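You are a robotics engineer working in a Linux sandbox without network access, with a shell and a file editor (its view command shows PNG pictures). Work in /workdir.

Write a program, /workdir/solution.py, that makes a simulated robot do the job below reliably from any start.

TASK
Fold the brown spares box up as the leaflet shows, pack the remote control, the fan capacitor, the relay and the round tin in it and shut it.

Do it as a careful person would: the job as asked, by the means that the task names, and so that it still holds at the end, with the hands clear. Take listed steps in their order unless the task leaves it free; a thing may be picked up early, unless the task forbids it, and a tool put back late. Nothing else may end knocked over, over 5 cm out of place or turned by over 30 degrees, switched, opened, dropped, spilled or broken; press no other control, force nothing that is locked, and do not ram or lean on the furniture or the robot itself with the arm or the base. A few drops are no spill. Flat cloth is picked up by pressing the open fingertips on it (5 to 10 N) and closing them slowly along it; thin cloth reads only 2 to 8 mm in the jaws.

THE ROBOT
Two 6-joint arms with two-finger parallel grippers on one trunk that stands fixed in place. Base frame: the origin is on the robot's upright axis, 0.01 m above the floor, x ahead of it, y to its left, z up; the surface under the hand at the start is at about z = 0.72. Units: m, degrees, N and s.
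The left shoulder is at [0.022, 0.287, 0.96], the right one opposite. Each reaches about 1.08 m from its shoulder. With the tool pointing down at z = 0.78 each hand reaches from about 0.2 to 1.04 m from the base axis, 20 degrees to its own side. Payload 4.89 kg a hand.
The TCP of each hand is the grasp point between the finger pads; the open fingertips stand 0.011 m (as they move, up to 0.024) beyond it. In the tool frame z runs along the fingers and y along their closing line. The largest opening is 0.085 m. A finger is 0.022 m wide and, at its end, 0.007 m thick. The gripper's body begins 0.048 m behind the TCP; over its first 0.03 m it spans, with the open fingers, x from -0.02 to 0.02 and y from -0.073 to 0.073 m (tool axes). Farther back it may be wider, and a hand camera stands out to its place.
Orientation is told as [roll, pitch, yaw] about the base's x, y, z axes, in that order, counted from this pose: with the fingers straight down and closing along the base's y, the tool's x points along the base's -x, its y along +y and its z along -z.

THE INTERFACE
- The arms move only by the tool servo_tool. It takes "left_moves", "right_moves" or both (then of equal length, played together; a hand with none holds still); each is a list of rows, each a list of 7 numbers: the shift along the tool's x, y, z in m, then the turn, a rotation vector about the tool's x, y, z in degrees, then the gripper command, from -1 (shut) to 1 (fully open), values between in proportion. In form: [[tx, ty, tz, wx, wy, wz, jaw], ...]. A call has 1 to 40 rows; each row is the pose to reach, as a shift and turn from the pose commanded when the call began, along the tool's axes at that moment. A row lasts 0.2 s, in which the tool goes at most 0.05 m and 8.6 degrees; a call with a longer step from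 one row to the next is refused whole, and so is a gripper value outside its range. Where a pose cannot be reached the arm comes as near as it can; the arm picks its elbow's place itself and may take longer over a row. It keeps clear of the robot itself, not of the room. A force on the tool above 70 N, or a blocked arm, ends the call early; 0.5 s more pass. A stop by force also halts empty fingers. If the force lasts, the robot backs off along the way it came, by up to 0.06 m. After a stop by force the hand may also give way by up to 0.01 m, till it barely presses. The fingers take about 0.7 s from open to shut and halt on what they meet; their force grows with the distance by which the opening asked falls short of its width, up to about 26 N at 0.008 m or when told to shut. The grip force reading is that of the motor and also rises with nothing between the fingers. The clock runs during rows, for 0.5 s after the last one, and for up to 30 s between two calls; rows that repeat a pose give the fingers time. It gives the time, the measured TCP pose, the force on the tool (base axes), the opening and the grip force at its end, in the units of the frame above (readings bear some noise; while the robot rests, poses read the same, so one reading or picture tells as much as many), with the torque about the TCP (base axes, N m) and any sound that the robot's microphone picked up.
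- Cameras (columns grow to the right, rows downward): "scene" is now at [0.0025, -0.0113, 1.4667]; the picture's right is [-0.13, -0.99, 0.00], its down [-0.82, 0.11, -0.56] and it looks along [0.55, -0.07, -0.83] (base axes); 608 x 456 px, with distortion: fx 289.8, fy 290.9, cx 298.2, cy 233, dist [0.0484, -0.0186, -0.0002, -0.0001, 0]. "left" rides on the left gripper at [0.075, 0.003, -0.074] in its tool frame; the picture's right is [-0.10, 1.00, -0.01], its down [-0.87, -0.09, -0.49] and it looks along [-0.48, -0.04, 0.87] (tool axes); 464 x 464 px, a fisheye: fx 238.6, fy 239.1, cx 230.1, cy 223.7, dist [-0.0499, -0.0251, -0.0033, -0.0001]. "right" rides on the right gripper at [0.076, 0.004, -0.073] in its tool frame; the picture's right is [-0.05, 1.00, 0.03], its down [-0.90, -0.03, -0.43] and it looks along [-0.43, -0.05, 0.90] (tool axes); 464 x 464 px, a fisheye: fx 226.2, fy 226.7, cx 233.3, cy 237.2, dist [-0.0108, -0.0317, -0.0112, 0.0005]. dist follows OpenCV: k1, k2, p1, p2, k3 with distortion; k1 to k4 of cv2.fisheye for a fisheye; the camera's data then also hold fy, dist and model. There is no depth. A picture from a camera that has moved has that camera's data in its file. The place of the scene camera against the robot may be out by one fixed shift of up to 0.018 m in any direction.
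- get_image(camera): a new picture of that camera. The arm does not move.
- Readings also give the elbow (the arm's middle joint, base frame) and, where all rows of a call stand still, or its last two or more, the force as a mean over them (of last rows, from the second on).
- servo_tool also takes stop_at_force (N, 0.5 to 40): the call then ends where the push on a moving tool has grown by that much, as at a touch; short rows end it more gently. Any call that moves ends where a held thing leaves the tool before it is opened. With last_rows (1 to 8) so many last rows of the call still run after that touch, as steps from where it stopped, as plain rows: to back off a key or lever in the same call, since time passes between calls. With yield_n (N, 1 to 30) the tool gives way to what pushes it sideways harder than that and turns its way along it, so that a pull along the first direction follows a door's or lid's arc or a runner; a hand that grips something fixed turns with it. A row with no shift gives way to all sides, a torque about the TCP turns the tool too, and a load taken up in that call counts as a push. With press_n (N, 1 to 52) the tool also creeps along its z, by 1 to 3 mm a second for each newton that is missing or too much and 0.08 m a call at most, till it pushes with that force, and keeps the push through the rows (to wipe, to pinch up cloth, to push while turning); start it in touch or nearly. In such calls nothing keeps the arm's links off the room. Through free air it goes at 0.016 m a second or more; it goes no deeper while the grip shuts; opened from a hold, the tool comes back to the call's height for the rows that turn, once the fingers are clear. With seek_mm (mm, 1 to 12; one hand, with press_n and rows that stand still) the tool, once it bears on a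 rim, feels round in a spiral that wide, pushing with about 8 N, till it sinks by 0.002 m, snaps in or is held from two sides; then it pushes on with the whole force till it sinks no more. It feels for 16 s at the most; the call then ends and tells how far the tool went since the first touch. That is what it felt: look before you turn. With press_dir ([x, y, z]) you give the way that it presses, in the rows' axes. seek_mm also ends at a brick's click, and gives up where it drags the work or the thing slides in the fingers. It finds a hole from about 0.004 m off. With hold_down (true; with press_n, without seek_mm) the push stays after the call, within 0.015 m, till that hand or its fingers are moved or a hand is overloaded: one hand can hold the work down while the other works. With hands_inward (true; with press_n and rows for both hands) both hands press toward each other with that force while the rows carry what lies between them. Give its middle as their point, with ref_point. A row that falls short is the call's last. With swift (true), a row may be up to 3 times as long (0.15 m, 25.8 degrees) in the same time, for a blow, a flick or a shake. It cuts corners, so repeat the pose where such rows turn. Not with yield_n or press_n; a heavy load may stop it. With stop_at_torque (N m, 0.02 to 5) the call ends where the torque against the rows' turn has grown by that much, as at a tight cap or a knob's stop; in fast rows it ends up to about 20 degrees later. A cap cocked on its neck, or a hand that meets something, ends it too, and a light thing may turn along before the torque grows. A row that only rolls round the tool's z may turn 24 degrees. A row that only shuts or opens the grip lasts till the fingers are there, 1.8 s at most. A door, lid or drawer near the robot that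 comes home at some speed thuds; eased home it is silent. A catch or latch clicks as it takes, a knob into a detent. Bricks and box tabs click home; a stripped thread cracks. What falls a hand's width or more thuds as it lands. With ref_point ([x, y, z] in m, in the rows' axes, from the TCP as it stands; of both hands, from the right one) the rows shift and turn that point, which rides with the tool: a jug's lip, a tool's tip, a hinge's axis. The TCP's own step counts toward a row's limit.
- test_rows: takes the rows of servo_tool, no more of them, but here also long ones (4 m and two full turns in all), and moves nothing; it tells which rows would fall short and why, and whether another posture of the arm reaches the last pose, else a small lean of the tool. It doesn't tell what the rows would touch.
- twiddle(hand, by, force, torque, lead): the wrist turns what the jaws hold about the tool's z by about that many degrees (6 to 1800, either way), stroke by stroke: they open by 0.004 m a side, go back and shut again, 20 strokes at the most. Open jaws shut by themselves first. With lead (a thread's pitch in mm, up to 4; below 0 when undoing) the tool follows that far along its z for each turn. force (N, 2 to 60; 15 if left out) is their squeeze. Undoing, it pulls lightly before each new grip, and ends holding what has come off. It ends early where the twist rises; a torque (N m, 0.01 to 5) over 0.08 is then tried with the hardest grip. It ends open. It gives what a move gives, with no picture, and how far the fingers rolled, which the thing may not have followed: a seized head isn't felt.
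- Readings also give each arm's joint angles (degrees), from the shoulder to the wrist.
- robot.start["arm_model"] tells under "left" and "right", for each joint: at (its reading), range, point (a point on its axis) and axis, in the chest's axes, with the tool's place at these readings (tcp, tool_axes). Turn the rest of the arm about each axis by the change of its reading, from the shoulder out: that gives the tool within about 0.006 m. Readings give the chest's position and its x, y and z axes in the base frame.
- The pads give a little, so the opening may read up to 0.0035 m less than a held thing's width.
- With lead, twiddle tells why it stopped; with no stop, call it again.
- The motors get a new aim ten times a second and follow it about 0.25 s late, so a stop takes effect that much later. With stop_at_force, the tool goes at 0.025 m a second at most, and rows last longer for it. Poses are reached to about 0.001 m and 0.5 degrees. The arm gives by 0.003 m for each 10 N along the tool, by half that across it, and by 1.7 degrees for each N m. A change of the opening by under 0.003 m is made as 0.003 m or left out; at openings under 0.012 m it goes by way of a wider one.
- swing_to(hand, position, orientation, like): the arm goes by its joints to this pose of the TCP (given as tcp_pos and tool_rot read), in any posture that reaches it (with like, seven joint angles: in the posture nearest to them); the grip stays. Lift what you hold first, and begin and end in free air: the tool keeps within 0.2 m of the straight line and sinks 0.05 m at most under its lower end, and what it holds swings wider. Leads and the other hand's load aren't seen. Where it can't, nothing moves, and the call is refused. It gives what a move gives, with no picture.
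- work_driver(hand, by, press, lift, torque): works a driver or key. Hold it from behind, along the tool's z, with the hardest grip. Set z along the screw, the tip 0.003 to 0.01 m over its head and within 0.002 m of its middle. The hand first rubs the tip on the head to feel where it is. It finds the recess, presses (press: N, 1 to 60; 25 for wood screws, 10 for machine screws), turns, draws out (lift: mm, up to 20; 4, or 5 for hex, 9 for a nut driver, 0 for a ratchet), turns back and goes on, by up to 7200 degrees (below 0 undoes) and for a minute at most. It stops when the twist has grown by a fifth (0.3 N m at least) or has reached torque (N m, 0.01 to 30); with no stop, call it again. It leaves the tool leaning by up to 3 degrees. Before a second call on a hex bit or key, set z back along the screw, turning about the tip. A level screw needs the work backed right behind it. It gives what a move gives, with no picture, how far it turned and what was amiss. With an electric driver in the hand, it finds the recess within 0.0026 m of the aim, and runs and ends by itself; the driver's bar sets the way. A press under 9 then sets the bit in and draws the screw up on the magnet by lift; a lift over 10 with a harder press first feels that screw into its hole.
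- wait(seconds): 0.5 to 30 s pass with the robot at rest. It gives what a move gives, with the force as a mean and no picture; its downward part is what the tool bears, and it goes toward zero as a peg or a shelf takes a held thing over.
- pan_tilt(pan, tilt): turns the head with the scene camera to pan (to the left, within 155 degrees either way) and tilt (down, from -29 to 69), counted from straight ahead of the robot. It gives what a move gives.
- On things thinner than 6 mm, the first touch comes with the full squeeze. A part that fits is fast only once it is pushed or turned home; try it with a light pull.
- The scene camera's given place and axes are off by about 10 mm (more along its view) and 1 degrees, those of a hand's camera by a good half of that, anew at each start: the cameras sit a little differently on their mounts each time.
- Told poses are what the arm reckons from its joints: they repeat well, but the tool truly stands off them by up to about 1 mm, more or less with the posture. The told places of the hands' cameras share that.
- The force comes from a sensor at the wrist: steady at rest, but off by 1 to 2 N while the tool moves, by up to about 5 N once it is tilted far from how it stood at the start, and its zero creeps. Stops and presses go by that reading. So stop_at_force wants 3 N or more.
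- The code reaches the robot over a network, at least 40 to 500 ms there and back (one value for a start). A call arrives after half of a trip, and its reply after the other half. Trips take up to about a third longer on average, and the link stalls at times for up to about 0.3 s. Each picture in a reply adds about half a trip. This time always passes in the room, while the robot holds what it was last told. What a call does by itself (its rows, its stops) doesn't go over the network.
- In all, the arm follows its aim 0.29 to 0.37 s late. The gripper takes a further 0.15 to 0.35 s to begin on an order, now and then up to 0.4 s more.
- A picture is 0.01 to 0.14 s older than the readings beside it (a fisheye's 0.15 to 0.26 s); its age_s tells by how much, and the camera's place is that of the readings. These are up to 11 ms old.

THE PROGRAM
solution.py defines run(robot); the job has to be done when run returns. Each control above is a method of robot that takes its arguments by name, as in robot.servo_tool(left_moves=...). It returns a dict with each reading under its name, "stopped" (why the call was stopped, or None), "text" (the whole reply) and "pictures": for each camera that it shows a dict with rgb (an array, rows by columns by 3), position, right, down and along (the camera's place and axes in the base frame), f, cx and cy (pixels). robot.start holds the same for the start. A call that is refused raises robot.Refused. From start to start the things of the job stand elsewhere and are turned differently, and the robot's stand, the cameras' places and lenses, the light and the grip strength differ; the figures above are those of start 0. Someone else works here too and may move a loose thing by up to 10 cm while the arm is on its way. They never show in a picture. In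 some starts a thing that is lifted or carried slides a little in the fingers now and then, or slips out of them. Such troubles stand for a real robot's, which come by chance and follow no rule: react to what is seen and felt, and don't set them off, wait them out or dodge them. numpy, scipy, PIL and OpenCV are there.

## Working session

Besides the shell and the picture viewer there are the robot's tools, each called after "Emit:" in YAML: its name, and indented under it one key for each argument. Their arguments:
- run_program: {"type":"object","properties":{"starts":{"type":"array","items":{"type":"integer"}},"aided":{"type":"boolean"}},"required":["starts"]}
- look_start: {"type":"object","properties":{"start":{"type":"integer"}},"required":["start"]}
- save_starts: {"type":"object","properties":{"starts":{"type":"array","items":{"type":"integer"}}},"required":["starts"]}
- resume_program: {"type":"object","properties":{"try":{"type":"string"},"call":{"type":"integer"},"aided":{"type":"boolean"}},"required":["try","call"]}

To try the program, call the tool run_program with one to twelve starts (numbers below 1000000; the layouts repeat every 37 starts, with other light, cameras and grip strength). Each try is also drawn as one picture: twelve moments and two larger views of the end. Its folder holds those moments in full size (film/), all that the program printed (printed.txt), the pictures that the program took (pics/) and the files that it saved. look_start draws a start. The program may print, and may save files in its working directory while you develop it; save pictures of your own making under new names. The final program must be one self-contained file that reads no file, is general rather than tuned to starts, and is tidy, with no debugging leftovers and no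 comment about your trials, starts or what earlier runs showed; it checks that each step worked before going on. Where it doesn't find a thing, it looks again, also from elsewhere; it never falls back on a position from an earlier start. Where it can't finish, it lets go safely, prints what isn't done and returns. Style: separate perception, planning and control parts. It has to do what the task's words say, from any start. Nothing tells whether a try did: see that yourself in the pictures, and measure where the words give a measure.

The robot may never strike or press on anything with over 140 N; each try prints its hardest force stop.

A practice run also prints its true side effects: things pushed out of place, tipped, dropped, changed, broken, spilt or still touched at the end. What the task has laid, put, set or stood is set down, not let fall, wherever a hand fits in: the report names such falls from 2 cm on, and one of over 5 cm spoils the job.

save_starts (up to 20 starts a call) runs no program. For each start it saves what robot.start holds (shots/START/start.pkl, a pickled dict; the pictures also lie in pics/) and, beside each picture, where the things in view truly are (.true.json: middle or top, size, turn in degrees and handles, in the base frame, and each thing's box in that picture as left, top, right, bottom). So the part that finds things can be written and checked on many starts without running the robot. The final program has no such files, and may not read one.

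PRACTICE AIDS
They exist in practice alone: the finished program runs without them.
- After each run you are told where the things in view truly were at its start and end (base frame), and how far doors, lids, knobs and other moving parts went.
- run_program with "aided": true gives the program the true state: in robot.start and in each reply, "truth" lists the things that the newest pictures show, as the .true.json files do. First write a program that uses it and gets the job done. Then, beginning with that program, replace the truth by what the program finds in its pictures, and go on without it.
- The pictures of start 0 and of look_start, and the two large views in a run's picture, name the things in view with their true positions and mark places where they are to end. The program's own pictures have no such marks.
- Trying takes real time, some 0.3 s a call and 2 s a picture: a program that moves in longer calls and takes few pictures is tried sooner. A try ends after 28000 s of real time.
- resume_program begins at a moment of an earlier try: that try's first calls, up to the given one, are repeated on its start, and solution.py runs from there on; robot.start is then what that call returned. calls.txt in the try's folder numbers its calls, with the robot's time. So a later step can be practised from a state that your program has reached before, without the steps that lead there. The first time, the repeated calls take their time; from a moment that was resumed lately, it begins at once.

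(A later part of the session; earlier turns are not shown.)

```bash
cd /workdir && ls src && wc -l src/* && cat src/6_job.py
```

```text
0_model.py
1_perception.py
2_items.py
3_strokes.py
4_planner.py
5_control.py
6_job.py
  371 src/0_model.py
  321 src/1_perception.py
   92 src/2_items.py
  322 src/3_strokes.py
  259 src/4_planner.py
  115 src/5_control.py
  429 src/6_job.py
 1909 total


# ======================================================================================
# The job
# ======================================================================================

ATTEMPTS, LOOKS, TOUCH = 5, 3, 4.0
SURVEY = {LEFT: (((-50, 110, 290), -60), ((-30, 50, 280), 60), ((-190, 200, 230), 0)),
          RIGHT: (((-20, -90, 280), 60), ((-40, -120, 270), -60), ((-110, -260, 240), 0))}


def require(condition, trouble):
    if not condition:
        raise Failed(trouble)


class Worker:
    """The skills that the steps share: seeing the box, holding it, sliding it and making strokes."""

    def __init__(self, robot):
        self.hands = Hands(robot)
        self.box = self.planner = None
        self.holds, self.items, self.packed, self.doubted = {}, {}, set(), np.zeros(3)

    def travel(self, hand, goal, may_park=True):
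        """Takes a hand to a pose; the other one makes way unless it holds the box."""
        other, start = OTHER[hand], self.hands.measured(hand).jaws(self.hands.aim[hand].w)
        has_room = gap(Arm(hand, goal).body, self.hands.arm(other).body) > -ARM_GAP
        route = has_room and self.planner.route(hand, start, goal, self.box, self.hands.arm(other))
        if not route:
            if other in self.holds or not may_park:
                raise Blocked(f"the {hand} hand has no free way")
            self.travel(other, self.planner.parking(other, [start, goal]), False)
            return self.travel(hand, goal, False)
        self.hands.follow(hand, route)
        if np.linalg.norm(route[-1].p - goal.p) > 1:
            self.hands.play({hand: [goal]})

    def gets_to(self, hand, goal):
        """Takes a hand to a pose if it can get there, and tells so."""
        with contextlib.suppress(Blocked):
            self.travel(hand, goal)
            return True
        return False

    def make_way(self, hand, *other_poses):
        """Parks a hand, unless it holds the box."""
        parking = self.planner.parking(hand, [self.hands.aim[OTHER[hand]], *other_poses])
        if hand not in self.holds and np.linalg.norm(self.hands.aim[hand].p - parking.p) > 30:
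            self.gets_to(hand, parking)

    def perform(self, **strokes):
        """Makes the moves of one hand, or of both together."""
        rise = 0.0
        for moves in zip(*strokes.values()):
            paths = {hand: [self.box.frame(pose.shifted(z=rise)) for pose in move.poses]
                     for hand, move in zip(strokes, moves)}
            self.hands.play(paths, moves[0].speed)
            self.box = self.box.changed(**moves[0].folds)
            if moves[0].dwell:
                self.hands.wait(moves[0].dwell)
            if moves[0].gauges:
                rise = lowest(self.hands.measured(*strokes)) - self.box["z"] - CARD

    def stroke(self, hand, moves):
        self.travel(hand, self.box.frame(moves[0].poses[0]))
        self.perform(**{hand: moves})

    def view_from(self, hand, eye, target, roll=None):
        """A picture from about an eye point, or None where the hand can't get there."""
        self.make_way(OTHER[hand])
        roll = self.hands.arm(hand).roll if roll is None else roll
        pose = self.planner.viewpoint(hand, eye, target, roll, self.box, self.hands.arm(OTHER[hand]))
        return self.hands.view(hand) if pose and self.gets_to(hand, pose) else None

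    def sightings(self, hand, *unknown):
        """Looks at the box from one side after another; yields each time its place and the creases are seen."""
        loose = [name for name in PANELS if abs(self.box[name]) > 2 and not (self.box["locked"] and name in ROLLED)]
        expected = {name: self.box[name] for name in unknown}
        self.box = self.box.changed(unseen=unknown)
        self.make_way(OTHER[hand])
        poses = self.planner.best_viewpoints(hand, self.hands.aim[hand], self.box, unknown, self.hands.arm(OTHER[hand]))
        for _ in itertools.islice((pose for pose in poses if self.gets_to(hand, pose)), LOOKS):
            found = locate(self.box.changed(**expected), self.hands.view(hand), loose, unknown)
            if found:
                self.box = found.changed(**expected)
                yield found.changed(unseen=())

    def look(self, hand, within=15):
        expected = self.box
        require(any(self.sightings(hand)), "the box is not to be seen")
        require(remoteness(self.box, expected) < within, "the box isn't where it was expected")

    def let_go(self, *hands):
        for hand in hands:
            hold = self.holds.pop(hand, None)
            if hold:
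                self.hands.ease(hand)
                if hold[0].poses[0].w:
                    self.hands.grip(hand, hold[0].poses[0].w)
                self.hands.play({hand: [self.hands.aim[hand].shifted(z=15)]})

    def take_hold(self, hand, hold):
        """Sets a hand on the box, without bearing down yet."""
        self.let_go(hand)
        self.stroke(hand, hold)
        self.holds[hand] = hold

    def slide(self, place):
        """Slides the box to a place: by a wall once one stands, till then with fingertips pressed on it."""
        for hand in (RIGHT, LEFT):
            hold = self.planner.carrying_hold(hand, grips(self.box) or LOW_HOLDS[hand], self.box, place)
            if hold:
                break
        require(hold, "the box can't be slid")
        self.let_go(*HANDS)
        self.make_way(OTHER[hand])
        self.take_hold(hand, hold)
        if grips(self.box):
            self.hands.play({hand: [passed.frame(hold[-1].poses[-1]) for passed in slide_path(self.box, place)]}, 50)
        else:
            self.hands.press(hand, 14)
            self.hands.press(hand, 14, [self.hands.aim[hand].shifted(*place.frame.o - self.box.frame.o)])
        self.box = place

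    def prepare(self, force, *ways):
        """Brings the box to where a way fits and holds it down there. Gives the working hand and the strokes.

        The first phase of a way names the working hand first and the holding one second.
        """
        for phase, *_ in ways:
            _, holder = phase
            phase[holder] = sorted(phase[holder], key=lambda hold: hold is not self.holds.get(holder))
        place, (pair, *later) = self.planner.stage(self.box, ways)
        (worker, moves), (holder, hold) = pair.items()
        if place is not self.box or self.holds.get(holder) is not hold:
            if place is not self.box:
                self.slide(place)
            self.let_go(worker)
            if self.holds.get(holder) is not hold:
                self.let_go(holder)
                self.make_way(worker, self.box.frame(hold[0].poses[0]))
                self.take_hold(holder, hold)
            self.hands.press(holder, force)
            self.look(worker)
        return worker, moves, *later

    def prepare_free(self, phase):
        """Brings the box to where some strokes fit and leaves it free there. Gives the strokes."""
        place, (strokes,) = self.planner.stage(self.box, [[phase]])
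        if place is not self.box:
            self.slide(place)
        self.let_go(*HANDS)
        self.look(next(iter(strokes)))
        return strokes.values()

    def withdraw(self, hand):
        """Lets go of whatever a hand holds or touches, and backs it off."""
        self.hands.aim_as_measured(hand)
        pose = self.hands.aim[hand]
        height = pose.tip[2] - self.box["z"]
        if hand == self.hands.carrier:
            self.hands.carrier = None
            self.hands.play({hand: [pose.shifted(z=-height)]}, 20, stop_at_force=TOUCH)
        elif hand in self.holds or min(height - 30, self.box.clearance(self.hands.arm(hand).balls)) > 30:
            return self.let_go(hand)
        self.hands.play({hand: [self.hands.aim[hand].backed(3)]})
        self.hands.loosen(hand)
        self.hands.play({hand: [within_reach(hand, self.hands.aim[hand].backed(60))]}, 40)

    def recover(self, trouble):
        """Frees both hands after some trouble, and notes a place of the box that blocked one."""
        if isinstance(trouble, Blocked):
            self.planner.awkward.append(self.box)
        for hand in sorted(HANDS, key=self.holds.__contains__) if self.box else ():
            with contextlib.suppress(Failed, self.hands.robot.Refused):
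                self.withdraw(hand)

    def stand_clear(self):
        for hand in HANDS if self.box else ():
            with contextlib.suppress(Failed, self.hands.robot.Refused):
                self.make_way(hand)


class Job(Worker):
    """The steps, in the leaflet's order. Each raises Failed unless it is seen or felt to have worked."""

    def steps(self):
        def both(label, step):
            return [(label.format(side), functools.partial(step, side)) for side in (RIGHT, LEFT)]

        return [("find the blank", self.survey),
                *both("fold up the {} side", self.fold_side),
                *both("fold in the {} front ear", self.fold_front_ear),
                ("fold up the front wall", self.fold_front_wall),
                ("roll the front wall over and lock it", self.lock_front_wall),
                *both("fold in the {} back ear", self.fold_back_ear),
                ("fold up the back wall", self.fold_back_wall),
                *both("fold in the lid's {} wing", self.fold_wing),
                ("fold in the lid's flap", self.fold_flap),
                *((f"pack the {name}", functools.partial(self.pack, name)) for name in ITEMS),
                ("shut the box", self.shut)]

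    def glance(self):
        """Finds blank and leaflet roughly, turning the head where they are not in sight."""
        views = [self.hands.view(camera) for camera in (LEFT, RIGHT, "scene")]
        matches = [find_blank(view, TABLE_GUESS) for view in views]
        for pan in (35, -35, 0):
            if max(score for score, _ in matches) < 0.45:
                self.hands.robot.pan_tilt(pan=pan, tilt=50)
                views.append(self.hands.view("scene"))
                matches.append(find_blank(views[-1], TABLE_GUESS))
        (score, box), view = max(zip(matches, views), key=lambda match: match[0][0] + 0.1 * match[1].fisheye)
        require(score > 0.4, "the blank is not to be seen")
        self.box, _ = fit(box, [view], dict(x=20, y=20, z=20, yaw=5))
        self.planner = Planner(self.box, find_leaflet(views, self.box), None)
        return views

    def survey(self):
        """Measures the blank from several sides, which also shows how the cameras truly sit."""
        overviews = self.glance()
        views = [self.view_from(hand, *self.box.frame([eye, (0, -SIGN[hand] * 40, 0)]), roll)
                 for hand in HANDS for eye, roll in SURVEY[hand]]
        views = [view for view in views if view]
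        mounts = [self.hands.mounts[hand] for hand in HANDS]
        box, shares = fit(search_box(self.box, *views), views, dict(x=20, y=20, z=20, yaw=5), mounts, (20, 10, 5, 3, 3))
        require(np.mean(np.greater(shares, 0.5)) > 0.6, "the pictures of the blank don't agree")
        fit(box, overviews[2:], {}, [self.hands.mounts["scene"]], (20, 10, 5, 3))
        views += overviews
        self.box, self.planner = box, Planner(box, find_leaflet(views, box), find_tray(views, box))

    def check_fold(self, hand, name, least):
        """Looks at a crease till it is seen folded, at about the angle expected or at one seen before."""
        angles = [self.box[name]]
        for box in self.sightings(hand, name):
            if box[name] >= least and min(abs(box[name] - angle) for angle in angles) < 7:
                self.box = box
                return
            angles.append(box[name])
        self.box = self.box.changed(**{name: np.median(angles[-LOOKS:])})
        raise Failed("the fold isn't seen to have stayed")

    def fold(self, name, least, force, *ways):
        hand, moves = self.prepare(force, *ways)
        self.stroke(hand, moves)
        self.check_fold(hand, name, least)

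    def fold_side(self, side):
        self.fold(f"{side}_side", 78, 48, *([{hand: side_strokes(self.box, side, hand), holder: LOW_HOLDS[holder]}]
                                            for hand, holder in OTHER.items()))

    def fold_front_ear(self, side):
        name = f"{side}_front_ear"
        self.fold(name, 72, 30, [{RIGHT: ear_strokes(self.box, name), LEFT: BACK_HOLDS}])

    def fold_front_wall(self):
        if self.box["front_wall"] < 14:
            self.stroke(RIGHT, *self.prepare_free({RIGHT: tipping_strokes(self.box)}))
            self.look(RIGHT, within=100)
        self.fold("front_wall", 42, 30, [{RIGHT: front_wall_strokes(), LEFT: BACK_HOLDS}])

    def lock_front_wall(self):
        def way(lean, yaw):
            tabs = tab_stroke(yaw, lean)
            return [{RIGHT: [roll + tabs[:2] for roll in roll_strokes(yaw)], LEFT: BACK_HOLDS},
                    {LEFT: top_holds(yaw), RIGHT: [tabs]}]

        _, roll, lock = self.prepare(30, *(way(lean, yaw) for lean in (0, 15, -15, 30, -30) for yaw in (180, 0)))
        self.hands.clicks, tabs = 0, lock[RIGHT]
        self.stroke(RIGHT, roll)
        self.holds[RIGHT] = wall_grip(tabs[0].poses[0].R)
        for _ in range(ATTEMPTS):
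            if self.hands.measured(RIGHT).w > 11:
                self.hands.loosen(RIGHT)
                self.perform(right=tabs[:2])
        self.take_hold(LEFT, lock[LEFT])
        self.hands.press(LEFT, 38)
        for _ in range(ATTEMPTS):
            self.perform(right=tabs[2:])
            if self.hands.clicks >= 2:
                break
        self.let_go(LEFT, RIGHT)
        if not self.hands.clicks:
            self.box = self.box.changed(front_wall=52, wall_top=50, inner_wall=62)
        self.check_fold(RIGHT, "front_wall", 84)
        self.box = self.box.changed(**ROLLED, locked=True)

    def fold_back_ear(self, side):
        name = f"{side}_back_ear"
        self.fold(name, 80, 25, [{LEFT: ear_strokes(self.box, name), RIGHT: WALL_GRIPS}])

    def fold_back_wall(self):
        _, moves = self.prepare(25, [{LEFT: back_wall_strokes(self.box), RIGHT: WALL_GRIPS}])
        self.travel(LEFT, self.box.frame(moves[0].poses[0].shifted(z=10)))
        self.hands.ease(RIGHT)
        level = self.hands.aim[RIGHT]
        edge = self.box.frame((0, WALL_FRONT, 0))
        tipping = [Frame.about(edge, self.box.frame.R[:, 0], angle)(level) for angle in range(0, 9, 2)]
        self.hands.play({RIGHT: tipping})
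        self.perform(left=moves[:2])
        self.hands.play({RIGHT: tipping[::-1]})
        self.hands.press(RIGHT, 25)
        self.perform(left=moves[2:])
        self.check_fold(LEFT, "back_wall", 30)

    def fold_wing(self, side):
        name = f"{side}_wing"
        if self.box[name] < 45:
            self.fold(name, 45, 25, [{LEFT: wing_strokes(self.box, side), RIGHT: WALL_GRIPS}])
        self.fold(name, 88, 25, [{LEFT: wing_squeezes(self.box, side), RIGHT: WALL_GRIPS}])

    def fold_flap(self):
        self.fold("flap", 50, 25, [{LEFT: flap_strokes(self.box), RIGHT: WALL_GRIPS}])

    def search_items(self):
        """Looks for the items all round the tray; if need be also round the box, and with the other hand's camera."""
        require(self.planner.tray, "the tray is not to be seen")
        wanted, matches = set(ITEMS) - self.packed, []
        for hand, middle in itertools.product((RIGHT, LEFT), (self.planner.tray.frame.o, self.box.frame.o)):
            floor = np.array([*middle[:2], self.box["z"] + TRAY_FLOOR])
            eyes = [floor + (110 * cos(way), 110 * sin(way), 230) for way in (90, 0, -90, 180)]
            views = [view for view in (self.view_from(hand, eye, floor) for eye in eyes) if view]
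            matches += find_items(views, floor) if views else ()
            if wanted <= {name for score, name, _ in matches if score > SURE_MATCH}:
                break
        self.items = {name: item for _, name, item in sorted(matches, key=lambda match: match[0])}
        require(wanted & set(self.items), "no item is to be seen")

    def next_grasps(self):
        """An item that fell into the box, else the first with room for the fingers; that room, and its grasps."""
        options = {name: list(grasps(name, self.items, self.box))
                   for name in ITEMS if name in self.items.keys() - self.packed}
        rooms = {name: max(room for room, _, _ in options[name]) for name in options}
        name = max(rooms, key=lambda name: (self.box.contains(self.items[name]), min(rooms[name], 3)))
        return name, rooms[name], [option for option in options[name] if option[0] > rooms[name] - 1]

    def close_look(self, hand, name, pick):
        """An item as it lies just before it is taken. One that was found twice at the same place needn't show again."""
        item, poses = self.items[name], [pick.backed(height).jaws(MAX_OPENING) for height in (30, SAFE_HEIGHT)]
        self.travel(hand, max(poses, key=lambda pose: self.box.clearance(Arm(hand, pose).balls) > 5))
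        confirmed = confirm_item(self.hands.view(hand), name, item)
        if not confirmed and np.linalg.norm(item.frame.o - self.doubted) > 5:
            self.doubted = item.frame.o
            raise Failed(f"the {name} isn't where it was")
        return confirmed or item

    def pick_up(self, hand, name, pick):
        """Takes an item. Gives the pose in which it was taken."""
        pick = self.close_look(hand, name, pick).frame(self.items[name].frame.inverse()(pick))
        self.hands.play({hand: [pick.shifted(z=self.hands.aim[hand].p[2] - pick.p[2])]}, still=2)
        self.hands.play({hand: [pick]}, stop_at_force=1.5 * TOUCH)
        require(self.hands.measured(hand).p[2] < pick.p[2] + 4, "a finger met something")
        self.hands.grip(hand, 0)
        require(5 < pick.w - self.hands.measured(hand).w < 26, "the fingers didn't close on it")
        return pick

    def set_down(self, hand, pose):
        """Lowers a carried item until it touches. Lets go of it if that is near a pose, and tells so."""
        self.travel(hand, pose.backed(SAFE_HEIGHT - 10).jaws(0))
        self.hands.play({hand: [pose.backed(-4).jaws(0)]}, 20, stop_at_force=TOUCH)
        landed = self.hands.measured(hand).p[2] < pose.p[2] + 12
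        if landed:
            self.hands.carrier = None
            self.hands.loosen(hand)
        self.hands.play({hand: [self.hands.aim[hand].backed(30)]})
        return landed

    def pack_one(self, name, options):
        place, hand, pick, put = self.planner.transfer(self.box, options)
        if place is not self.box:
            self.slide(place)
            self.let_go(*HANDS)
            self.look(hand)
        self.make_way(OTHER[hand], pick, self.box.frame(put))
        pick = self.pick_up(hand, name, pick)
        self.hands.carrier = hand
        if not self.set_down(hand, self.box.frame(put)):
            self.set_down(hand, pick)
            raise Failed("something is in the way in the box")
        self.look(hand)

    def pack(self, wanted):
        """Packs items till a wanted one is in. One that fell in where no finger fits stays as it lies."""
        try:
            while wanted not in self.packed:
                if self.packed >= set(self.items):
                    self.let_go(*HANDS)
                    self.look(RIGHT)
                    self.search_items()
                name, room, options = self.next_grasps()
                if room > -1 or not self.box.contains(self.items[name]):
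                    self.pack_one(name, options)
                self.packed.add(name)
                del self.items[name]
        except Failed:
            self.items = {}
            raise

    def shut(self):
        lid, tuck = self.prepare_free({LEFT: lid_strokes(self.box), RIGHT: tuck_strokes(self.box)})
        self.stroke(RIGHT, tuck[:1])
        self.stroke(LEFT, lid[:3])
        self.perform(right=tuck[1:3])
        self.perform(left=lid[3:4], right=tuck[3:4])
        self.perform(right=tuck[4:])
        self.perform(left=lid[4:])
        self.check_fold(RIGHT, "lid", 86)


def attempt(job, label, step):
    """Tries a step until it has worked. Tells whether it has."""
    for _ in range(ATTEMPTS):
        try:
            step()
            job.planner.awkward.clear()
            return True
        except (Failed, job.hands.robot.Refused) as trouble:
            print(f"{label}: {trouble}")
            job.recover(trouble)
    return False


def run(robot):
    job = Job(robot)
    left_to_do = job.steps()
    while left_to_do and attempt(job, *left_to_do[0]):
        del left_to_do[0]
    job.stand_clear()
    print("Not done: " + "; ".join(label for label, _ in left_to_do) if left_to_do else "The box is packed and shut.")
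```

```bash
cd /workdir && cat src/5_control.py && cat build.py
```

```text
# ======================================================================================
# Control
# ======================================================================================

ROW_TIME, ROW_TURN, CALL_ROWS, CALL_TURN = 0.2, 8.0, 40, 150.0
LANDING_FORCE = 12.0


def blend(pose, other, share):
    return Pose(pose.p + (other.p - pose.p) * share, pose.R @ turn(turn_between(pose.R, other.R), share), other.w)


def in_rows(stations, speed, flowing):
    """Spreads stations, each a pose for every moving hand, over rows; flowing rows may pass them by."""
    lengths = [max(max(np.linalg.norm(after[hand].p - pose.p) / (speed * ROW_TIME),
                       np.linalg.norm(turn_between(pose.R, after[hand].R)) / ROW_TURN, 1e-3)
                   for hand, pose in before.items()) for before, after in zip(stations, stations[1:])]
    times = np.cumsum([0, *(lengths if flowing else np.ceil(lengths))])
    rows = []
    for at in np.interp(steps(0, times[-1], 1), times, range(len(times))):
        leg = int(np.ceil(at - 1e-6)) - 1
        rows.append({hand: blend(pose, stations[leg + 1][hand], at - leg) for hand, pose in stations[leg].items()})
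    return rows


class Hands:
    """Moves the two hands through poses in the base frame and takes their pictures."""

    def __init__(self, robot):
        self.robot, self.reading, self.clicks = robot, robot.start, 0
        self.aim = {hand: self.measured(hand) for hand in HANDS}
        self.mounts = {camera: np.zeros(6) for camera in (*HANDS, "scene")}
        self.pressing, self.carrier = set(), None

    def measured(self, hand):
        R = Rotation.from_euler("xyz", self.reading[f"{hand}_tool_rot"], degrees=True).as_matrix() @ DOWN
        opening = np.clip(self.reading[f"{hand}_grip_width"] * 1000, 0, MAX_OPENING)
        return Pose(np.array(self.reading[f"{hand}_tcp_pos"]) * 1000, R, opening)

    def arm(self, hand):
        return Arm(hand, self.measured(hand))

    def aim_as_measured(self, *hands):
        for hand in hands:
            self.aim[hand] = self.measured(hand).jaws(self.aim[hand].w)

    def row(self, hand, pose):
        aim = self.aim[hand]
        jaw = np.clip(2 * pose.w / MAX_OPENING - 1, -1, 1)
        return [float(value) for value in (*aim.R.T @ (pose.p - aim.p) / 1000, *turn_between(aim.R, pose.R), jaw)]

    def play(self, paths, speed=60.0, still=1, flowing=False, **options):
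        """Moves hands through equally many poses each. Tells whether a stop_at_force ended it."""
        stations = [{hand: self.aim[hand] for hand in paths}] + [dict(zip(paths, at)) for at in zip(*paths.values())]
        rows = in_rows(stations, speed, flowing) + stations[-1:] * still
        while rows:
            call = list(itertools.takewhile(
                lambda row: all(np.linalg.norm(self.row(*item)[3:6]) < CALL_TURN for item in row.items()),
                rows[:CALL_ROWS]))
            moves = {f"{hand}_moves": [self.row(hand, row[hand]) for row in call] for hand in paths}
            self.reading = self.robot.servo_tool(**moves, **options)
            text, done = self.reading["text"], len(call)
            self.clicks += "".join(re.findall(r"heard:.*", text)).count("click")
            self.aim.update(call[-1])
            if self.reading["stopped"] or "out of reach" in text:
                self.aim_as_measured(*HANDS)
                if "left the tool" not in text:
                    if not self.reading["stopped"]:
                        raise Blocked("a pose was out of reach")
                    if "stop_at_force" in options:
                        return True
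                    raise Failed(self.reading["stopped"])
                if self.carrier:
                    self.carrier = None
                    raise Failed("the item slipped out of the fingers")
                done = int((re.findall(r"stopped in row (\d+)", text) or [done])[0])
            rows = rows[done:]
        return False

    def follow(self, hand, route):
        """Flies along a route through free air and comes to rest."""
        self.play({hand: route[:1]}, 120, still=0)
        self.play({hand: route[1:]}, 220, still=2, flowing=True)
        self.aim_as_measured(hand)

    def grip(self, hand, opening):
        self.play({hand: [self.aim[hand].jaws(opening)]})

    def loosen(self, hand, by=8.0):
        self.grip(hand, min(MAX_OPENING, self.measured(hand).w + by))

    def press(self, hand, force, path=None):
        """Bears down with a force, along a path if one is given, and keeps it up afterwards."""
        if hand not in self.pressing and force > LANDING_FORCE:
            self.press(hand, LANDING_FORCE)
        self.play({hand: path or [self.aim[hand]]}, 40, still=5, press_n=force, hold_down=True,
                  press_dir=[float(value) for value in -self.aim[hand].R[2]])
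        self.aim_as_measured(*HANDS)
        self.pressing.add(hand)

    def ease(self, hand):
        """Ends a press, but stays in touch."""
        if hand in self.pressing:
            self.press(hand, 2)
            self.pressing.remove(hand)

    def wait(self, seconds):
        self.reading = self.robot.wait(seconds=seconds)

    def view(self, camera):
        self.wait(0.5)
        picture = self.robot.get_image(camera=camera)["pictures"][camera]
        return View(picture, np.vstack([self.arm(hand).balls for hand in HANDS]), self.mounts[camera])
"""build.py final | build.py [last=N] [from=RUNPREFIX:STEP] [tries=N]"""
import sys,glob,base64,pickle,os
src=''.join(open(f).read() for f in sorted(glob.glob('src/*.py')))
if sys.argv[1:]==['final']: open('solution.py','w').write(src); sys.exit()
o=dict(a.split('=') for a in sys.argv[1:]); snap=None
if 'from' in o:
    exec(src+open('spy.py').read().replace('def print(','def _p(')); d,i=o['from'].split(':'); d=glob.glob(f'runs/{d}')[0]
    b=pickle.load(open(d+'/dev.pkl','rb'))['snaps'][int(i)]; snap=base64.b64encode(b); print(os.path.basename(d),'call',pickle.loads(b)['n'])
open('solution.py','w').write(src+open('spy.py').read()+(open(o['exp']).read() if 'exp' in o else '')+f"EXP_AT = {o.get('at',0)}\nSNAP = {snap!r}\nCHEAT = {o.get('cheat',0)}\nLAST = {o.get('last',99)}\nATTEMPTS = {o.get('tries','ATTEMPTS')}\n")
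```

```bash
cd /workdir && cat src/0_model.py && cat spy.py
```

```text
"""Folds a mailer box from its flat blank, packs four items into it and shuts it.

Lengths are in millimetres, angles in degrees, forces in newtons. The box frame has its origin on
the table under the middle of the base panel, y toward the lid and z up.
"""
import contextlib
import functools
import itertools
import re
from typing import NamedTuple

import cv2
import numpy as np
from scipy.optimize import least_squares, minimize
from scipy.spatial.distance import cdist
from scipy.spatial.transform import Rotation

LEFT, RIGHT = HANDS = ("left", "right")
OTHER = {LEFT: RIGHT, RIGHT: LEFT}
SIGN = {LEFT: -1, RIGHT: 1}
X, Y, Z = np.eye(3)


class Failed(Exception):
    """A move or a step did not go as planned."""


class Blocked(Failed):
    """An arm can't get to where it should."""


# ======================================================================================
# Models: frames, the robot and the box
# ======================================================================================

def turn(axis, degrees):
    """The rotation matrix about a unit axis."""
    return cv2.Rodrigues(np.asarray(axis, float) * np.radians(degrees))[0]


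def turn_between(R, other):
    """The rotation vector, in the axes of R, that takes R to the other axes."""
    return Rotation.from_matrix(R.T @ other).as_rotvec(degrees=True)


def swing(direction, other):
    """The shortest rotation vector that takes a direction to the other."""
    return unit(np.cross(direction, other)) * np.degrees(np.arccos(np.clip(direction @ other, -1, 1)))


def sin(degrees):
    return np.sin(np.radians(degrees))


def cos(degrees):
    return np.cos(np.radians(degrees))


def unit(vectors):
    return vectors / (np.linalg.norm(vectors, axis=-1, keepdims=True) + 1e-12)


def steps(start, end, size):
    """Evenly spaced values after start, up to and including end."""
    return np.linspace(start, end, int(np.ceil(abs(end - start) / size)) + 1)[1:]


class Pose(NamedTuple):
    """A hand: the place of its TCP, its axes and its opening."""
    p: np.ndarray
    R: np.ndarray
    w: float

    def shifted(self, x=0.0, y=0.0, z=0.0):
        return self._replace(p=self.p + (x, y, z))

    def backed(self, distance):
        return self._replace(p=self.p - self.R[:, 2] * distance)

    def jaws(self, opening):
        return self._replace(w=opening)

    @property
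    def tip(self):
        return self.p + self.R[:, 2] * finger_length(self.w)


class Frame(NamedTuple):
    """A rigid transform."""
    o: np.ndarray
    R: np.ndarray

    @staticmethod
    def about(point, axis, degrees):
        R = turn(axis, degrees)
        return Frame(point - R @ point, R)

    def __call__(self, thing):
        if isinstance(thing, Pose):
            return Pose(self.o + self.R @ thing.p, self.R @ thing.R, thing.w)
        if isinstance(thing, Frame):
            return Frame(self.o + self.R @ thing.o, self.R @ thing.R)
        return self.o + np.asarray(thing, float) @ self.R.T

    def inverse(self):
        return Frame(-self.R.T @ self.o, self.R.T)


class Block(NamedTuple):
    """A cuboid about the origin of a frame."""
    frame: Frame
    size: np.ndarray

    def grown(self, margin):
        return self._replace(size=self.size + 2 * np.asarray(margin))

    def clearance(self, balls):
        beyond = abs(self.frame.inverse()(balls[:, :3])) - self.size / 2
        return (np.linalg.norm(np.maximum(beyond, 0), axis=1) + np.minimum(beyond.max(1), 0) - balls[:, 3]).min()


DOWN = np.diag([-1.0, 1.0, -1.0])
SHOULDER = {LEFT: np.array([60.0, 420.0, 960.0]), RIGHT: np.array([60.0, -420.0, 960.0])}
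UPPER_ARM, FOREARM, WRIST_OFFSET, WRIST_LINK, TOOL_LENGTH = 425.0, 392.0, 134.0, 100.0, 242.0
FINGER_HALF_WIDTH, FINGER_THICKNESS = 11.0, 7.0
CAMERA_PLACE = np.array([75.0, 0.0, -74.0])
CAMERA_AXIS, CLEAR_SIGHT = unit(np.array([[-0.46, 0.0, 0.89], [-0.3, 0.0, 0.95]]))
MAX_OPENING = 85.0


def axes(yaw=0.0, lean=0.0, toward=0.0):
    """Tool axes: pointing down, yawed, then the wrist leaned toward a compass direction."""
    return turn((-sin(toward), cos(toward), 0), lean) @ turn(Z, yaw) @ DOWN


def finger_length(opening):
    """How far the fingertips stand beyond the TCP."""
    return np.sqrt(57.5 ** 2 - (opening / 2 - 5.5) ** 2) - 33.0


def tip_at(point, R, opening=0.0, spot=(0.0, 0.0)):
    """The pose that puts a spot of the fingertips (tool x, y from their middle) on a point."""
    return Pose(np.asarray(point, float) - R @ (*spot, finger_length(opening)), R, opening)


def ball_row(start, end, radius, count):
    along = np.arange(count)[:, None] / (count - 1)
    return np.hstack([start + along * np.subtract(end, start), np.full((count, 1), radius)])


def hidden(eye, rays, balls):
    """Which rays from an eye pass through or close by balls, other than those round the eye itself."""
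    centres, radii = balls[:, :3] - eye, balls[:, 3] + 7
    distances = np.linalg.norm(centres, axis=1)
    apart = distances > radii + 18
    return (rays @ unit(centres[apart]).T > np.sqrt(1 - (radii / distances)[apart] ** 2)).any(1)


def gap(balls, others):
    return (cdist(balls[:, :3], others[:, :3]) - balls[:, 3:] - others[:, 3]).min()


@functools.lru_cache(maxsize=None)
def hand_balls(opening):
    """Balls (x, y, z, radius; tool frame) along the pads' edges, and round the rest of the hand."""
    tip, y, shut = finger_length(opening), opening / 2, 1 - opening / MAX_OPENING
    pads, links = [], []
    for x in (-1, 1):
        pads += [ball_row((x * 10.5, y + d, tip - 0.5), (x * 10.5, y + d, tip - 37), 0.5, 12) for d in (0.5, 6)]
        links.append(ball_row((x * 13.5, y + 7.7, tip - 44.5), (x * 13.5, 13.2, -77.5), 6, 6))
        links.append(ball_row((x * 7, y + 25.7, tip - 51), (x * 7, 62 - 7 * shut, 24 * shut - 87), 6.5, 5))
    pads, links = (np.vstack(part + [balls * (1, -1, 1, 1) for balls in part]) for part in (pads, links))
    palm, body = ball_row((0, -20, -68), (0, 20, -68), 20, 3), ball_row((0, 0, -100), (0, 0, -270), 40, 7)
    camera = [(81, -8, -84, 24), (81, 8, -84, 24), (55, 0, -105, 18)]
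    connector = ball_row((-42, 0, -122), (-42, 0, -158), 14, 3)
    return pads, np.vstack([links, palm, body, camera, connector])


def placed(balls, pose):
    return np.hstack([balls[:, :3] @ pose.R.T + pose.p, balls[:, 3:]])


class Arm:
    """An arm's posture for a tool pose in the base frame."""

    def __init__(self, hand, pose):
        side, shoulder, along = -SIGN[hand], SHOULDER[hand], pose.R[:, 2]
        wrist = pose.p - TOOL_LENGTH * along
        self.outward = unit((wrist - shoulder) * (1, 1, 0))
        radius = (wrist - shoulder) @ self.outward
        ahead = turn(Z, side * np.degrees(np.arcsin(min(1, WRIST_OFFSET / radius)))) @ self.outward
        inward = side * np.array([ahead[1], -ahead[0], 0])
        link = unit(side * np.cross(inward, along))
        second = wrist - WRIST_LINK * link
        first = second - WRIST_OFFSET * inward
        span = np.linalg.norm(first - shoulder)
        bend = np.clip((UPPER_ARM ** 2 + span ** 2 - FOREARM ** 2) / (2 * UPPER_ARM * span), -1, 1)
        rise = np.arctan2((first - shoulder)[2], (first - shoulder) @ ahead) + np.arccos(bend)
        elbow = shoulder + UPPER_ARM * (np.cos(rise) * ahead + np.sin(rise) * Z)
        self.roll = side * np.degrees(np.arctan2(-link @ pose.R[:, 1], -link @ pose.R[:, 0]))
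        self.far_slack = UPPER_ARM + FOREARM - span
        self.near_slack = min(span - 200, radius - 275)
        self.pads, hand_rest = (placed(balls, pose) for balls in hand_balls(round(pose.w)))
        self.body = np.vstack([
            hand_rest, ball_row(second - 25 * link, wrist, 42, 4), ball_row(first - 20 * inward, second, 42, 5),
            ball_row(first + 7 * inward, elbow + 7 * inward, 64, 10), ball_row(elbow, elbow + 150 * inward, 62, 3),
            ball_row(elbow + 138 * inward, shoulder + 138 * inward, 86, 8)])
        self.hand, self.balls = np.vstack([self.pads, hand_rest]), np.vstack([self.pads, self.body])


class Panel(NamedTuple):
    """A panel of the flat blank; a positive angle about its crease folds it inward."""
    parent: str
    crease: tuple
    axis: tuple
    outline: np.ndarray


def outline(corners, x=1, y=1):
    """An outline, mirrored as asked and still counter-clockwise."""
    return np.array(corners, float)[::x * y] * (x, y)


def strip(half_width, start, end):
    return outline([(-half_width, start), (half_width, start), (half_width, end), (-half_width, end)])


CARD = 3.0
HALF_WIDTH, HALF_DEPTH, WALL = 96.5, 71.5, 53.1
SIDE_END, FRONT_END, LID_START, LID_END, WING_START, INNER_START = 68.1, 182.5, 124.6, 257.9, 92.0, 131.3
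TAB_MIDDLE, TAB_HALF_WIDTH = 53.0, 22.0
SIDE = [(HALF_WIDTH, -SIDE_END), (149.7, -SIDE_END), (149.7, SIDE_END), (HALF_WIDTH, SIDE_END)]
EAR = [(98.9, SIDE_END), (148.7, SIDE_END), (148.7, 108), (138.7, 127), (98.9, 127)]
WING = [(WING_START, 130), (110, 134), (120, 143), (130, 160), (136.5, 182), (136.5, 232), (WING_START, 251)]
FLAP = [(-86.5, LID_END), (86.5, LID_END), (74.5, 302), (-74.5, 302)]
PANELS = {
    "base": Panel("", (0, 0), (0, 0), strip(HALF_WIDTH, -HALF_DEPTH, HALF_DEPTH)),
    "left_side": Panel("base", (-HALF_WIDTH, 0), (0, 1), outline(SIDE, -1)),
    "right_side": Panel("base", (HALF_WIDTH, 0), (0, -1), outline(SIDE)),
    "left_front_ear": Panel("left_side", (0, -SIDE_END), (-1, 0), outline(EAR, -1, -1)),
    "right_front_ear": Panel("right_side", (0, -SIDE_END), (-1, 0), outline(EAR, 1, -1)),
    "front_wall": Panel("base", (0, -HALF_DEPTH), (-1, 0), strip(98, -LID_START, -HALF_DEPTH)),
    "wall_top": Panel("front_wall", (0, -LID_START), (-1, 0), strip(94, -INNER_START, -LID_START)),
    "inner_wall": Panel("wall_top", (0, -INNER_START), (-1, 0), strip(94, -FRONT_END, -INNER_START)),
    "left_back_ear": Panel("left_side", (0, SIDE_END), (1, 0), outline(EAR, -1)),
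    "right_back_ear": Panel("right_side", (0, SIDE_END), (1, 0), outline(EAR)),
    "back_wall": Panel("base", (0, HALF_DEPTH), (1, 0), strip(98, HALF_DEPTH, LID_START)),
    "lid": Panel("back_wall", (0, LID_START), (1, 0), strip(WING_START, LID_START, LID_END)),
    "left_wing": Panel("lid", (-WING_START, 0), (0, 1), outline(WING, -1)),
    "right_wing": Panel("lid", (WING_START, 0), (0, -1), outline(WING)),
    "flap": Panel("lid", (0, LID_END), (1, 0), outline(FLAP)),
}


def edge_lines(corners):
    """The lines (a, b, c) of an outline's edges, a x + b y + c > 0 outside, repeated to one count."""
    normals = unit((np.roll(corners, -1, 0) - corners)[:, ::-1] * (1, -1))
    return np.resize(np.c_[normals, -(normals * corners).sum(1)], (len(WING), 3))


def edge_samples():
    """Points along all edges of the flat blank: their panels' numbers, their places and outward directions."""
    rows = []
    for number, (name, panel) in enumerate(PANELS.items()):
        for start, end, line in zip(panel.outline, np.roll(panel.outline, -1, 0), EDGE_LINES[name]):
            count = int(np.linalg.norm(end - start) / 7)
            rows += [(number, *(start + (end - start) * (i + 0.5) / count), CARD / 2, *line[:2], 0)
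                     for i in range(count)]
    rows = np.array(rows)
    rows = rows[(rows[:, 2] > 1 - FRONT_END) | (abs(abs(rows[:, 1]) - TAB_MIDDLE) > TAB_HALF_WIDTH)]
    return rows[:, 0].astype(int), rows[:, 1:4], rows[:, 4:]


EDGE_LINES = {name: edge_lines(panel.outline) for name, panel in PANELS.items()}
EDGE_PANELS, EDGE_POINTS, EDGE_OUTWARD = edge_samples()


def edges_beyond(crease):
    """The numbers of the edge points that turn with a crease."""
    def turns(name):
        return bool(name) and (name == crease or turns(PANELS[name].parent))

    return np.flatnonzero(np.array([turns(name) for name in PANELS])[EDGE_PANELS])


class Box:
    """The box: its place (x, y, z, yaw) in the base frame and the angle of each crease.

    It also tells whether its tabs are locked, and which creases are unseen since they were folded.
    """

    def __init__(self, **state):
        self.state = {**dict.fromkeys(PANELS, 0.0), "locked": False, "unseen": (), **state}

    def __getitem__(self, name):
        return self.state[name]

    def changed(self, **state):
        return Box(**{**self.state, **state})

    def variants(self):
        """The box as it may also be, since card springs back by more or less."""
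        return [self.changed(**{name: self[name] + off}) for name in self["unseen"] for off in (-10, -5, 6)]

    def frame(self):
        return Frame(np.array([self["x"], self["y"], self["z"]]), turn(Z, self["yaw"]))

    def panel(self, name):
        """The transform from the flat blank to a folded panel, in the box frame."""
        parent, crease, axis, _ = PANELS[name]
        fold = Frame.about(np.array([*crease, CARD / 2]), (*axis, 0), self[name])
        return self.panel(parent)(fold) if parent else fold

    def panel_frames(self):
        """The origins and axes of all panels in the base frame."""
        frames = [self.frame(self.panel(name)) for name in PANELS]
        return np.array([frame.o for frame in frames]), np.array([frame.R for frame in frames])

    def rim(self, offsets=0.0, edges=slice(None)):
        """Edge points in the base frame, offset along the axes of their panels."""
        origins, rotations = (part[EDGE_PANELS[edges]] for part in self.panel_frames)
        return origins + np.einsum("nij,nj->ni", rotations, EDGE_POINTS[edges] + offsets)

    def planes(self):
        """Normals and offsets of the planes round each panel: its edges, then its two faces."""
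        origins, rotations = self.panel_frames
        faces = [(0, 0, 1, -CARD), (0, 0, -1, 0)]
        flat = np.array([np.vstack([np.insert(lines, 2, 0, 1), faces]) for lines in EDGE_LINES.values()])
        normals = flat[..., :3] @ rotations.transpose(0, 2, 1)
        return normals, flat[..., 3] - (normals * origins[:, None]).sum(-1)

    def contains(self, block):
        return all(abs(self.frame.inverse()(block.frame.o)[:2]) < (HALF_WIDTH, HALF_DEPTH))

    def clearance(self, balls):
        """The least distance from some balls to the card."""
        normals, offsets = self.planes
        outside = np.maximum(normals @ balls[:, :3].T + offsets[..., None], 0)
        return (np.hypot(outside[:, :-2].max(1), outside[:, -2:].max(1)) - balls[:, 3]).min()

    def depth(self, origin, rays):
        """How far each ray goes until it meets the card."""
        normals, offsets = self.planes
        slopes = normals @ rays.T + 1e-9
        crossings = -(normals @ origin + offsets)[..., None] / slopes
        enter = np.where(slopes < 0, crossings, 0).max(1)
        leave = np.where(slopes > 0, crossings, np.inf).min(1)
        return np.where(enter < leave, enter, np.inf).min(0)


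class Kind(NamedTuple):
    """What an item is like, and its slot in the box: x, y and the yaw of the hand that sets it down.

    Pins may stand off its usual size along y; its colour weighs red, green and blue against the table's.
    """
    size: tuple
    pins: float
    colour: tuple
    slot: tuple
    round: bool = False


ITEMS = {
    "remote control": Kind((38.5, 117, 18), 0, (3, 0, 1), (0, 36, 0)),
    "fan capacitor": Kind((47.5, 35, 20), 8, (-2, -2, 0), (3, -23, 90)),
    "relay": Kind((34, 29, 21), 8, (3, 0, -3), (-59, -23, 0)),
    "round tin": Kind((40, 40, 19), 0, (-3, 6, -3), (61, -23, 0), True),
}


# ---------------- development wrapper ----------------
import base64, builtins, pickle, sys, time, traceback, types
np.set_printoptions(precision=1, suppress=True, linewidth=200)
_m = sys.modules['sol'] = types.ModuleType('sol')
for _n, _c in list(globals().items()):
    if isinstance(_c, type) and _c.__module__ == Box.__module__ and _c is not Box: _c.__module__ = 'sol'; setattr(_m, _n, _c)
Box.__module__ = 'sol'; _m.Box = Box
SH = dict(zip(list(PANELS)[1:], 'LS RS LFE RFE FW WT IW LBE RBE BW LID LW RW FL'.split()))
TN = {n: 'brown spares box ' + {'left_wing': 'left lid wing', 'right_wing': 'right lid wing', 'flap': 'lid flap'}.get(n, n.replace('_', ' ')) for n in SH}
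def log(*a): open('log.txt', 'a').write(' '.join(map(str, a)) + '\n')
def print(*a): log('PRINT', *a); builtins.print(*a)
def V(v): return '(' + ' '.join(f'{x:.1f}' for x in v) + ')'
class Spy:
    def __init__(s, robot, n):
        s.r, s.n, s.Refused, s.start, s.T, s.shown, s.box, s.job, s.views = robot, n, robot.Refused, robot.start, {}, {}, None, None, []
        if 'left_tcp_pos' not in s.start: s.start = robot.wait(seconds=.5); s.n += 1
        s.truth(s.start)
    def truth(s, r):
        t = r.get('truth')
        if not t: return
        T = {x['name']: x for x in (t.get('things', t) if isinstance(t, dict) else t)}; s.T.update(T)
        A, B = [], []
        if 'brown spares box' in T: b = T['brown spares box']; A.append((0, 0)); B.append(b['centre'][:2])
        for n in ('back_wall', 'left_side', 'right_side', 'front_wall'):
            if TN[n] in T: A.append(PANELS[n].crease); B.append(T[TN[n]]['pivot'][:2])
        if len(A) > 3:
            A = np.array(A, float); B = np.array(B) * 1000; a = A - A.mean(0); c = B - B.mean(0); b = s.T.get('brown spares box')
            yaw = np.degrees(np.arctan2((a[:, 0] * c[:, 1] - a[:, 1] * c[:, 0]).sum(), (a * c).sum())); o = B.mean(0) - turn(Z, yaw)[:2, :2] @ A.mean(0)
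            s.box = Box(x=o[0], y=o[1], yaw=yaw, z=s.box['z'] if s.box else (sum(b['foot_top_z']) + b['centre'][2]) / 3 * 1000 - 1.5)
        if s.box: s.box = s.box.changed(**{n: s.T[TN[n]]['now'] for n in SH if TN[n] in s.T})
    def __getattr__(s, name):
        def call(**kw):
            s.n += 1; r = getattr(s.r, name)(**kw); s.truth(r)
            b = s.box or s.job.box
            if name in ('servo_tool', 'wait') and b:
                out = f"  {s.n} "
                for h in HANDS:
                    F = b.frame.R.T @ r[h + '_ft_force']
                    if h + '_moves' in kw:
                        R = Rotation.from_euler('xyz', r[h + '_tool_rot'], degrees=True).as_matrix() @ DOWN; w = r[h + '_grip_width'] * 1000
                        out += f"{h[0].upper()}{V(b.frame.inverse()(Pose(np.array(r[h + '_tcp_pos']) * 1000, R, np.clip(w, 0, 85)).tip))}" + (f'w{w:.1f}' if w > 1.5 else '') + (f'F{V(F)} ' if abs(F).max() > 2.5 else ' ')
                    elif abs(F - s.shown.get(h, 0)).max() > 5: out += f'F{h[0]}{V(F)} '
                    else: continue
                    s.shown[h] = F
                out += ''.join(f'{k}={kw[k]} ' for k in ('press_n', 'stop_at_force', 'seconds') if k in kw)
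                if s.box:
                    for n in SH:
                        if abs(b[n] - s.shown.get(n, 0)) > 1.5: out += f'{SH[n]}={b[n]:.0f} '; s.shown[n] = b[n]
                    p = s.shown.setdefault('box', b); d = np.r_[p.frame.inverse()(b.frame.o)[:2], b['yaw'] - p['yaw']]
                    if abs(d * (1, 1, 2)).max() > 1.5: out += f'moved{V(d)} '; s.shown['box'] = b
                    if s.T['brown spares box']['tilt'] > 1: out += f"tilt{s.T['brown spares box']['tilt']} "
                    for n in ('remote control', 'fan capacitor', 'relay', 'round tin', 'blue picking tray'):
                        if n in s.T:
                            c = np.array(s.T[n]['centre']) * 1000
                            if abs(c - s.shown.setdefault(n, c)).max() > 1.5: out += f"{n.split()[-1]}{V(b.frame.inverse()(c))}{s.T[n]['yaw'] - b['yaw']:.0f}/{s.T[n]['tilt']} "; s.shown[n] = c
                ex = [l for l in r['text'].split('\n') if not l.startswith(('left_', 'right_', 'chest', 'head', 'clock', 'left joints', 'right joints', 'stops so far', 'hardest press'))]
                if out.split()[1:] != ['seconds=0.5'] or ex: log(out + ('!! ' + ' / '.join(ex) if ex else ''))
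            return r
        return call
def err(spy, box):
    if not spy.box: return ' '.join(f'{SH[n]}={box[n]:.0f}' for n in SH if box[n] > 2 and box[n] != 89.6)
    t = spy.box
    return f"err{V(np.r_[t.frame.inverse()(box.frame.o), box['yaw'] - t['yaw']])} " + ' '.join(f'{SH[n]}={box[n]:.0f}/{t[n]:.0f}' for n in SH if abs(box[n] - t[n]) > 2)
def run(robot):
    snap = SNAP and pickle.loads(base64.b64decode(SNAP)); t0 = time.time()
    spy = Spy(robot, snap['n'] if snap else 0); job = spy.job = Job(spy); ALL = LOW_HOLDS[LEFT] + LOW_HOLDS[RIGHT] + BACK_HOLDS + WALL_GRIPS; snaps = {}; rec = []
    if snap:
        job.__dict__.update(snap['job']); job.holds = {h: ALL[i] for h, i in snap['holds'].items()}; job.hands.aim = snap['aim']; job.hands.mounts = snap['mounts']; job.hands.pressing = set(job.holds); job.packed = set(job.packed); job.box = job.box and job.box.changed()
    def view(camera, view=job.hands.view):
        v = view(camera)
        rec.append(dict(camera=camera, picture={k: x for k, x in v.picture.items() if k != 'rgb'}, poses={h: job.hands.measured(h) for h in HANDS}, mount=v.mount, belief=job.box, true=spy.box, T=dict(spy.T), step=i, n=spy.n))
        return v
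    job.hands.view = view
    def locate_(box, v, loose, unknown, locate=locate):
        f = locate(box, v, loose, unknown); rec[-1].update(loose=loose, unknown=unknown, belief=box)
        log(f' LOOK{len(rec) - 1}', f and err(spy, f), *(f'{SH[n]}:{f[n]:.1f}' for n in unknown if f))
        if CHEAT and spy.box and (not f or remoteness(f, spy.box) > 3.5 or any(abs(f[n] - spy.box[n]) > 3 for n in (*loose, *unknown))):
            log('  CHEAT'); return box.changed(**{n: spy.box[n] for n in ('x', 'y', 'yaw', *loose, *unknown)})
        return f
    def true_item(n):
        t = spy.T[n]; return Block(Frame(np.array(t['centre']) * 1000 - turn(Z, t['yaw']) @ Y * ITEMS[n].pins / 2, turn(Z, t['yaw'])), np.array(t['size']) * 1000 - Y * ITEMS[n].pins)
    def item_err(n, f):
        if not f or n not in spy.T: return f'{n}:{f and V(f.frame.o)}'
        t = true_item(n); return f"{n}:{V(np.r_[t.frame.inverse()(f.frame.o), (turn_between(t.frame.R, f.frame.R)[2] + 90) % 180 - 90, (f.size - t.size)[:2]])}"
    def find_items_(views, *a, find_items=find_items):
        names = [n for n in ITEMS if n not in job.packed]; g = list(find_items(views, *a)); f = {n: b for _, n, b in g}; rec[-1].update(items=names, count=len(views), args=a)
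        log(f' ITEMS{len(rec) - 1}', *(item_err(n, f.get(n)) for n in names), *(f'{n.split()[-1][:3]}={s:.2f}' for s, n, _ in g))
        return g
    def confirm_item_(v, n, item, confirm_item=confirm_item):
        f = confirm_item(v, n, item); rec[-1].update(confirm=(n, item)); log(f' CONFIRM{len(rec) - 1}', item_err(n, f))
        return f if CHEAT < 2 else np.linalg.norm(true_item(n).frame.o - item.frame.o) < 4 and item
    globals().update(locate=locate_, find_items=find_items_, confirm_item=confirm_item_)
    try:
        for i, (label, step) in enumerate(job.steps()):
            if snap and i < snap['i']: continue
            snaps[i] = pickle.dumps(dict(i=i, n=spy.n, job={k: v for k, v in job.__dict__.items() if k not in ('hands', 'holds')}, aim=job.hands.aim, mounts=job.hands.mounts,
                                         holds={h: k for h, x in job.holds.items() for k, y in enumerate(ALL) if x is y}))
            if i > LAST: break
            if 'experiment' in globals() and i >= EXP_AT: experiment(job, spy); break
            log(f"STEP {i} {label} call={spy.n} t={job.hands.reading['clock']:.0f}/{time.time() - t0:.0f}")
            ok = attempt(job, label, step)
            log(' END', ok, job.box and err(spy, job.box))
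            if not ok: break
        else: log(f"ALL DONE t={job.hands.reading['clock']:.0f}/{time.time() - t0:.0f}")
        job.stand_clear()
    except Exception: log('CRASH', traceback.format_exc())
    pickle.dump(dict(snaps=snaps, rec=rec), open('dev.pkl', 'wb'))
```

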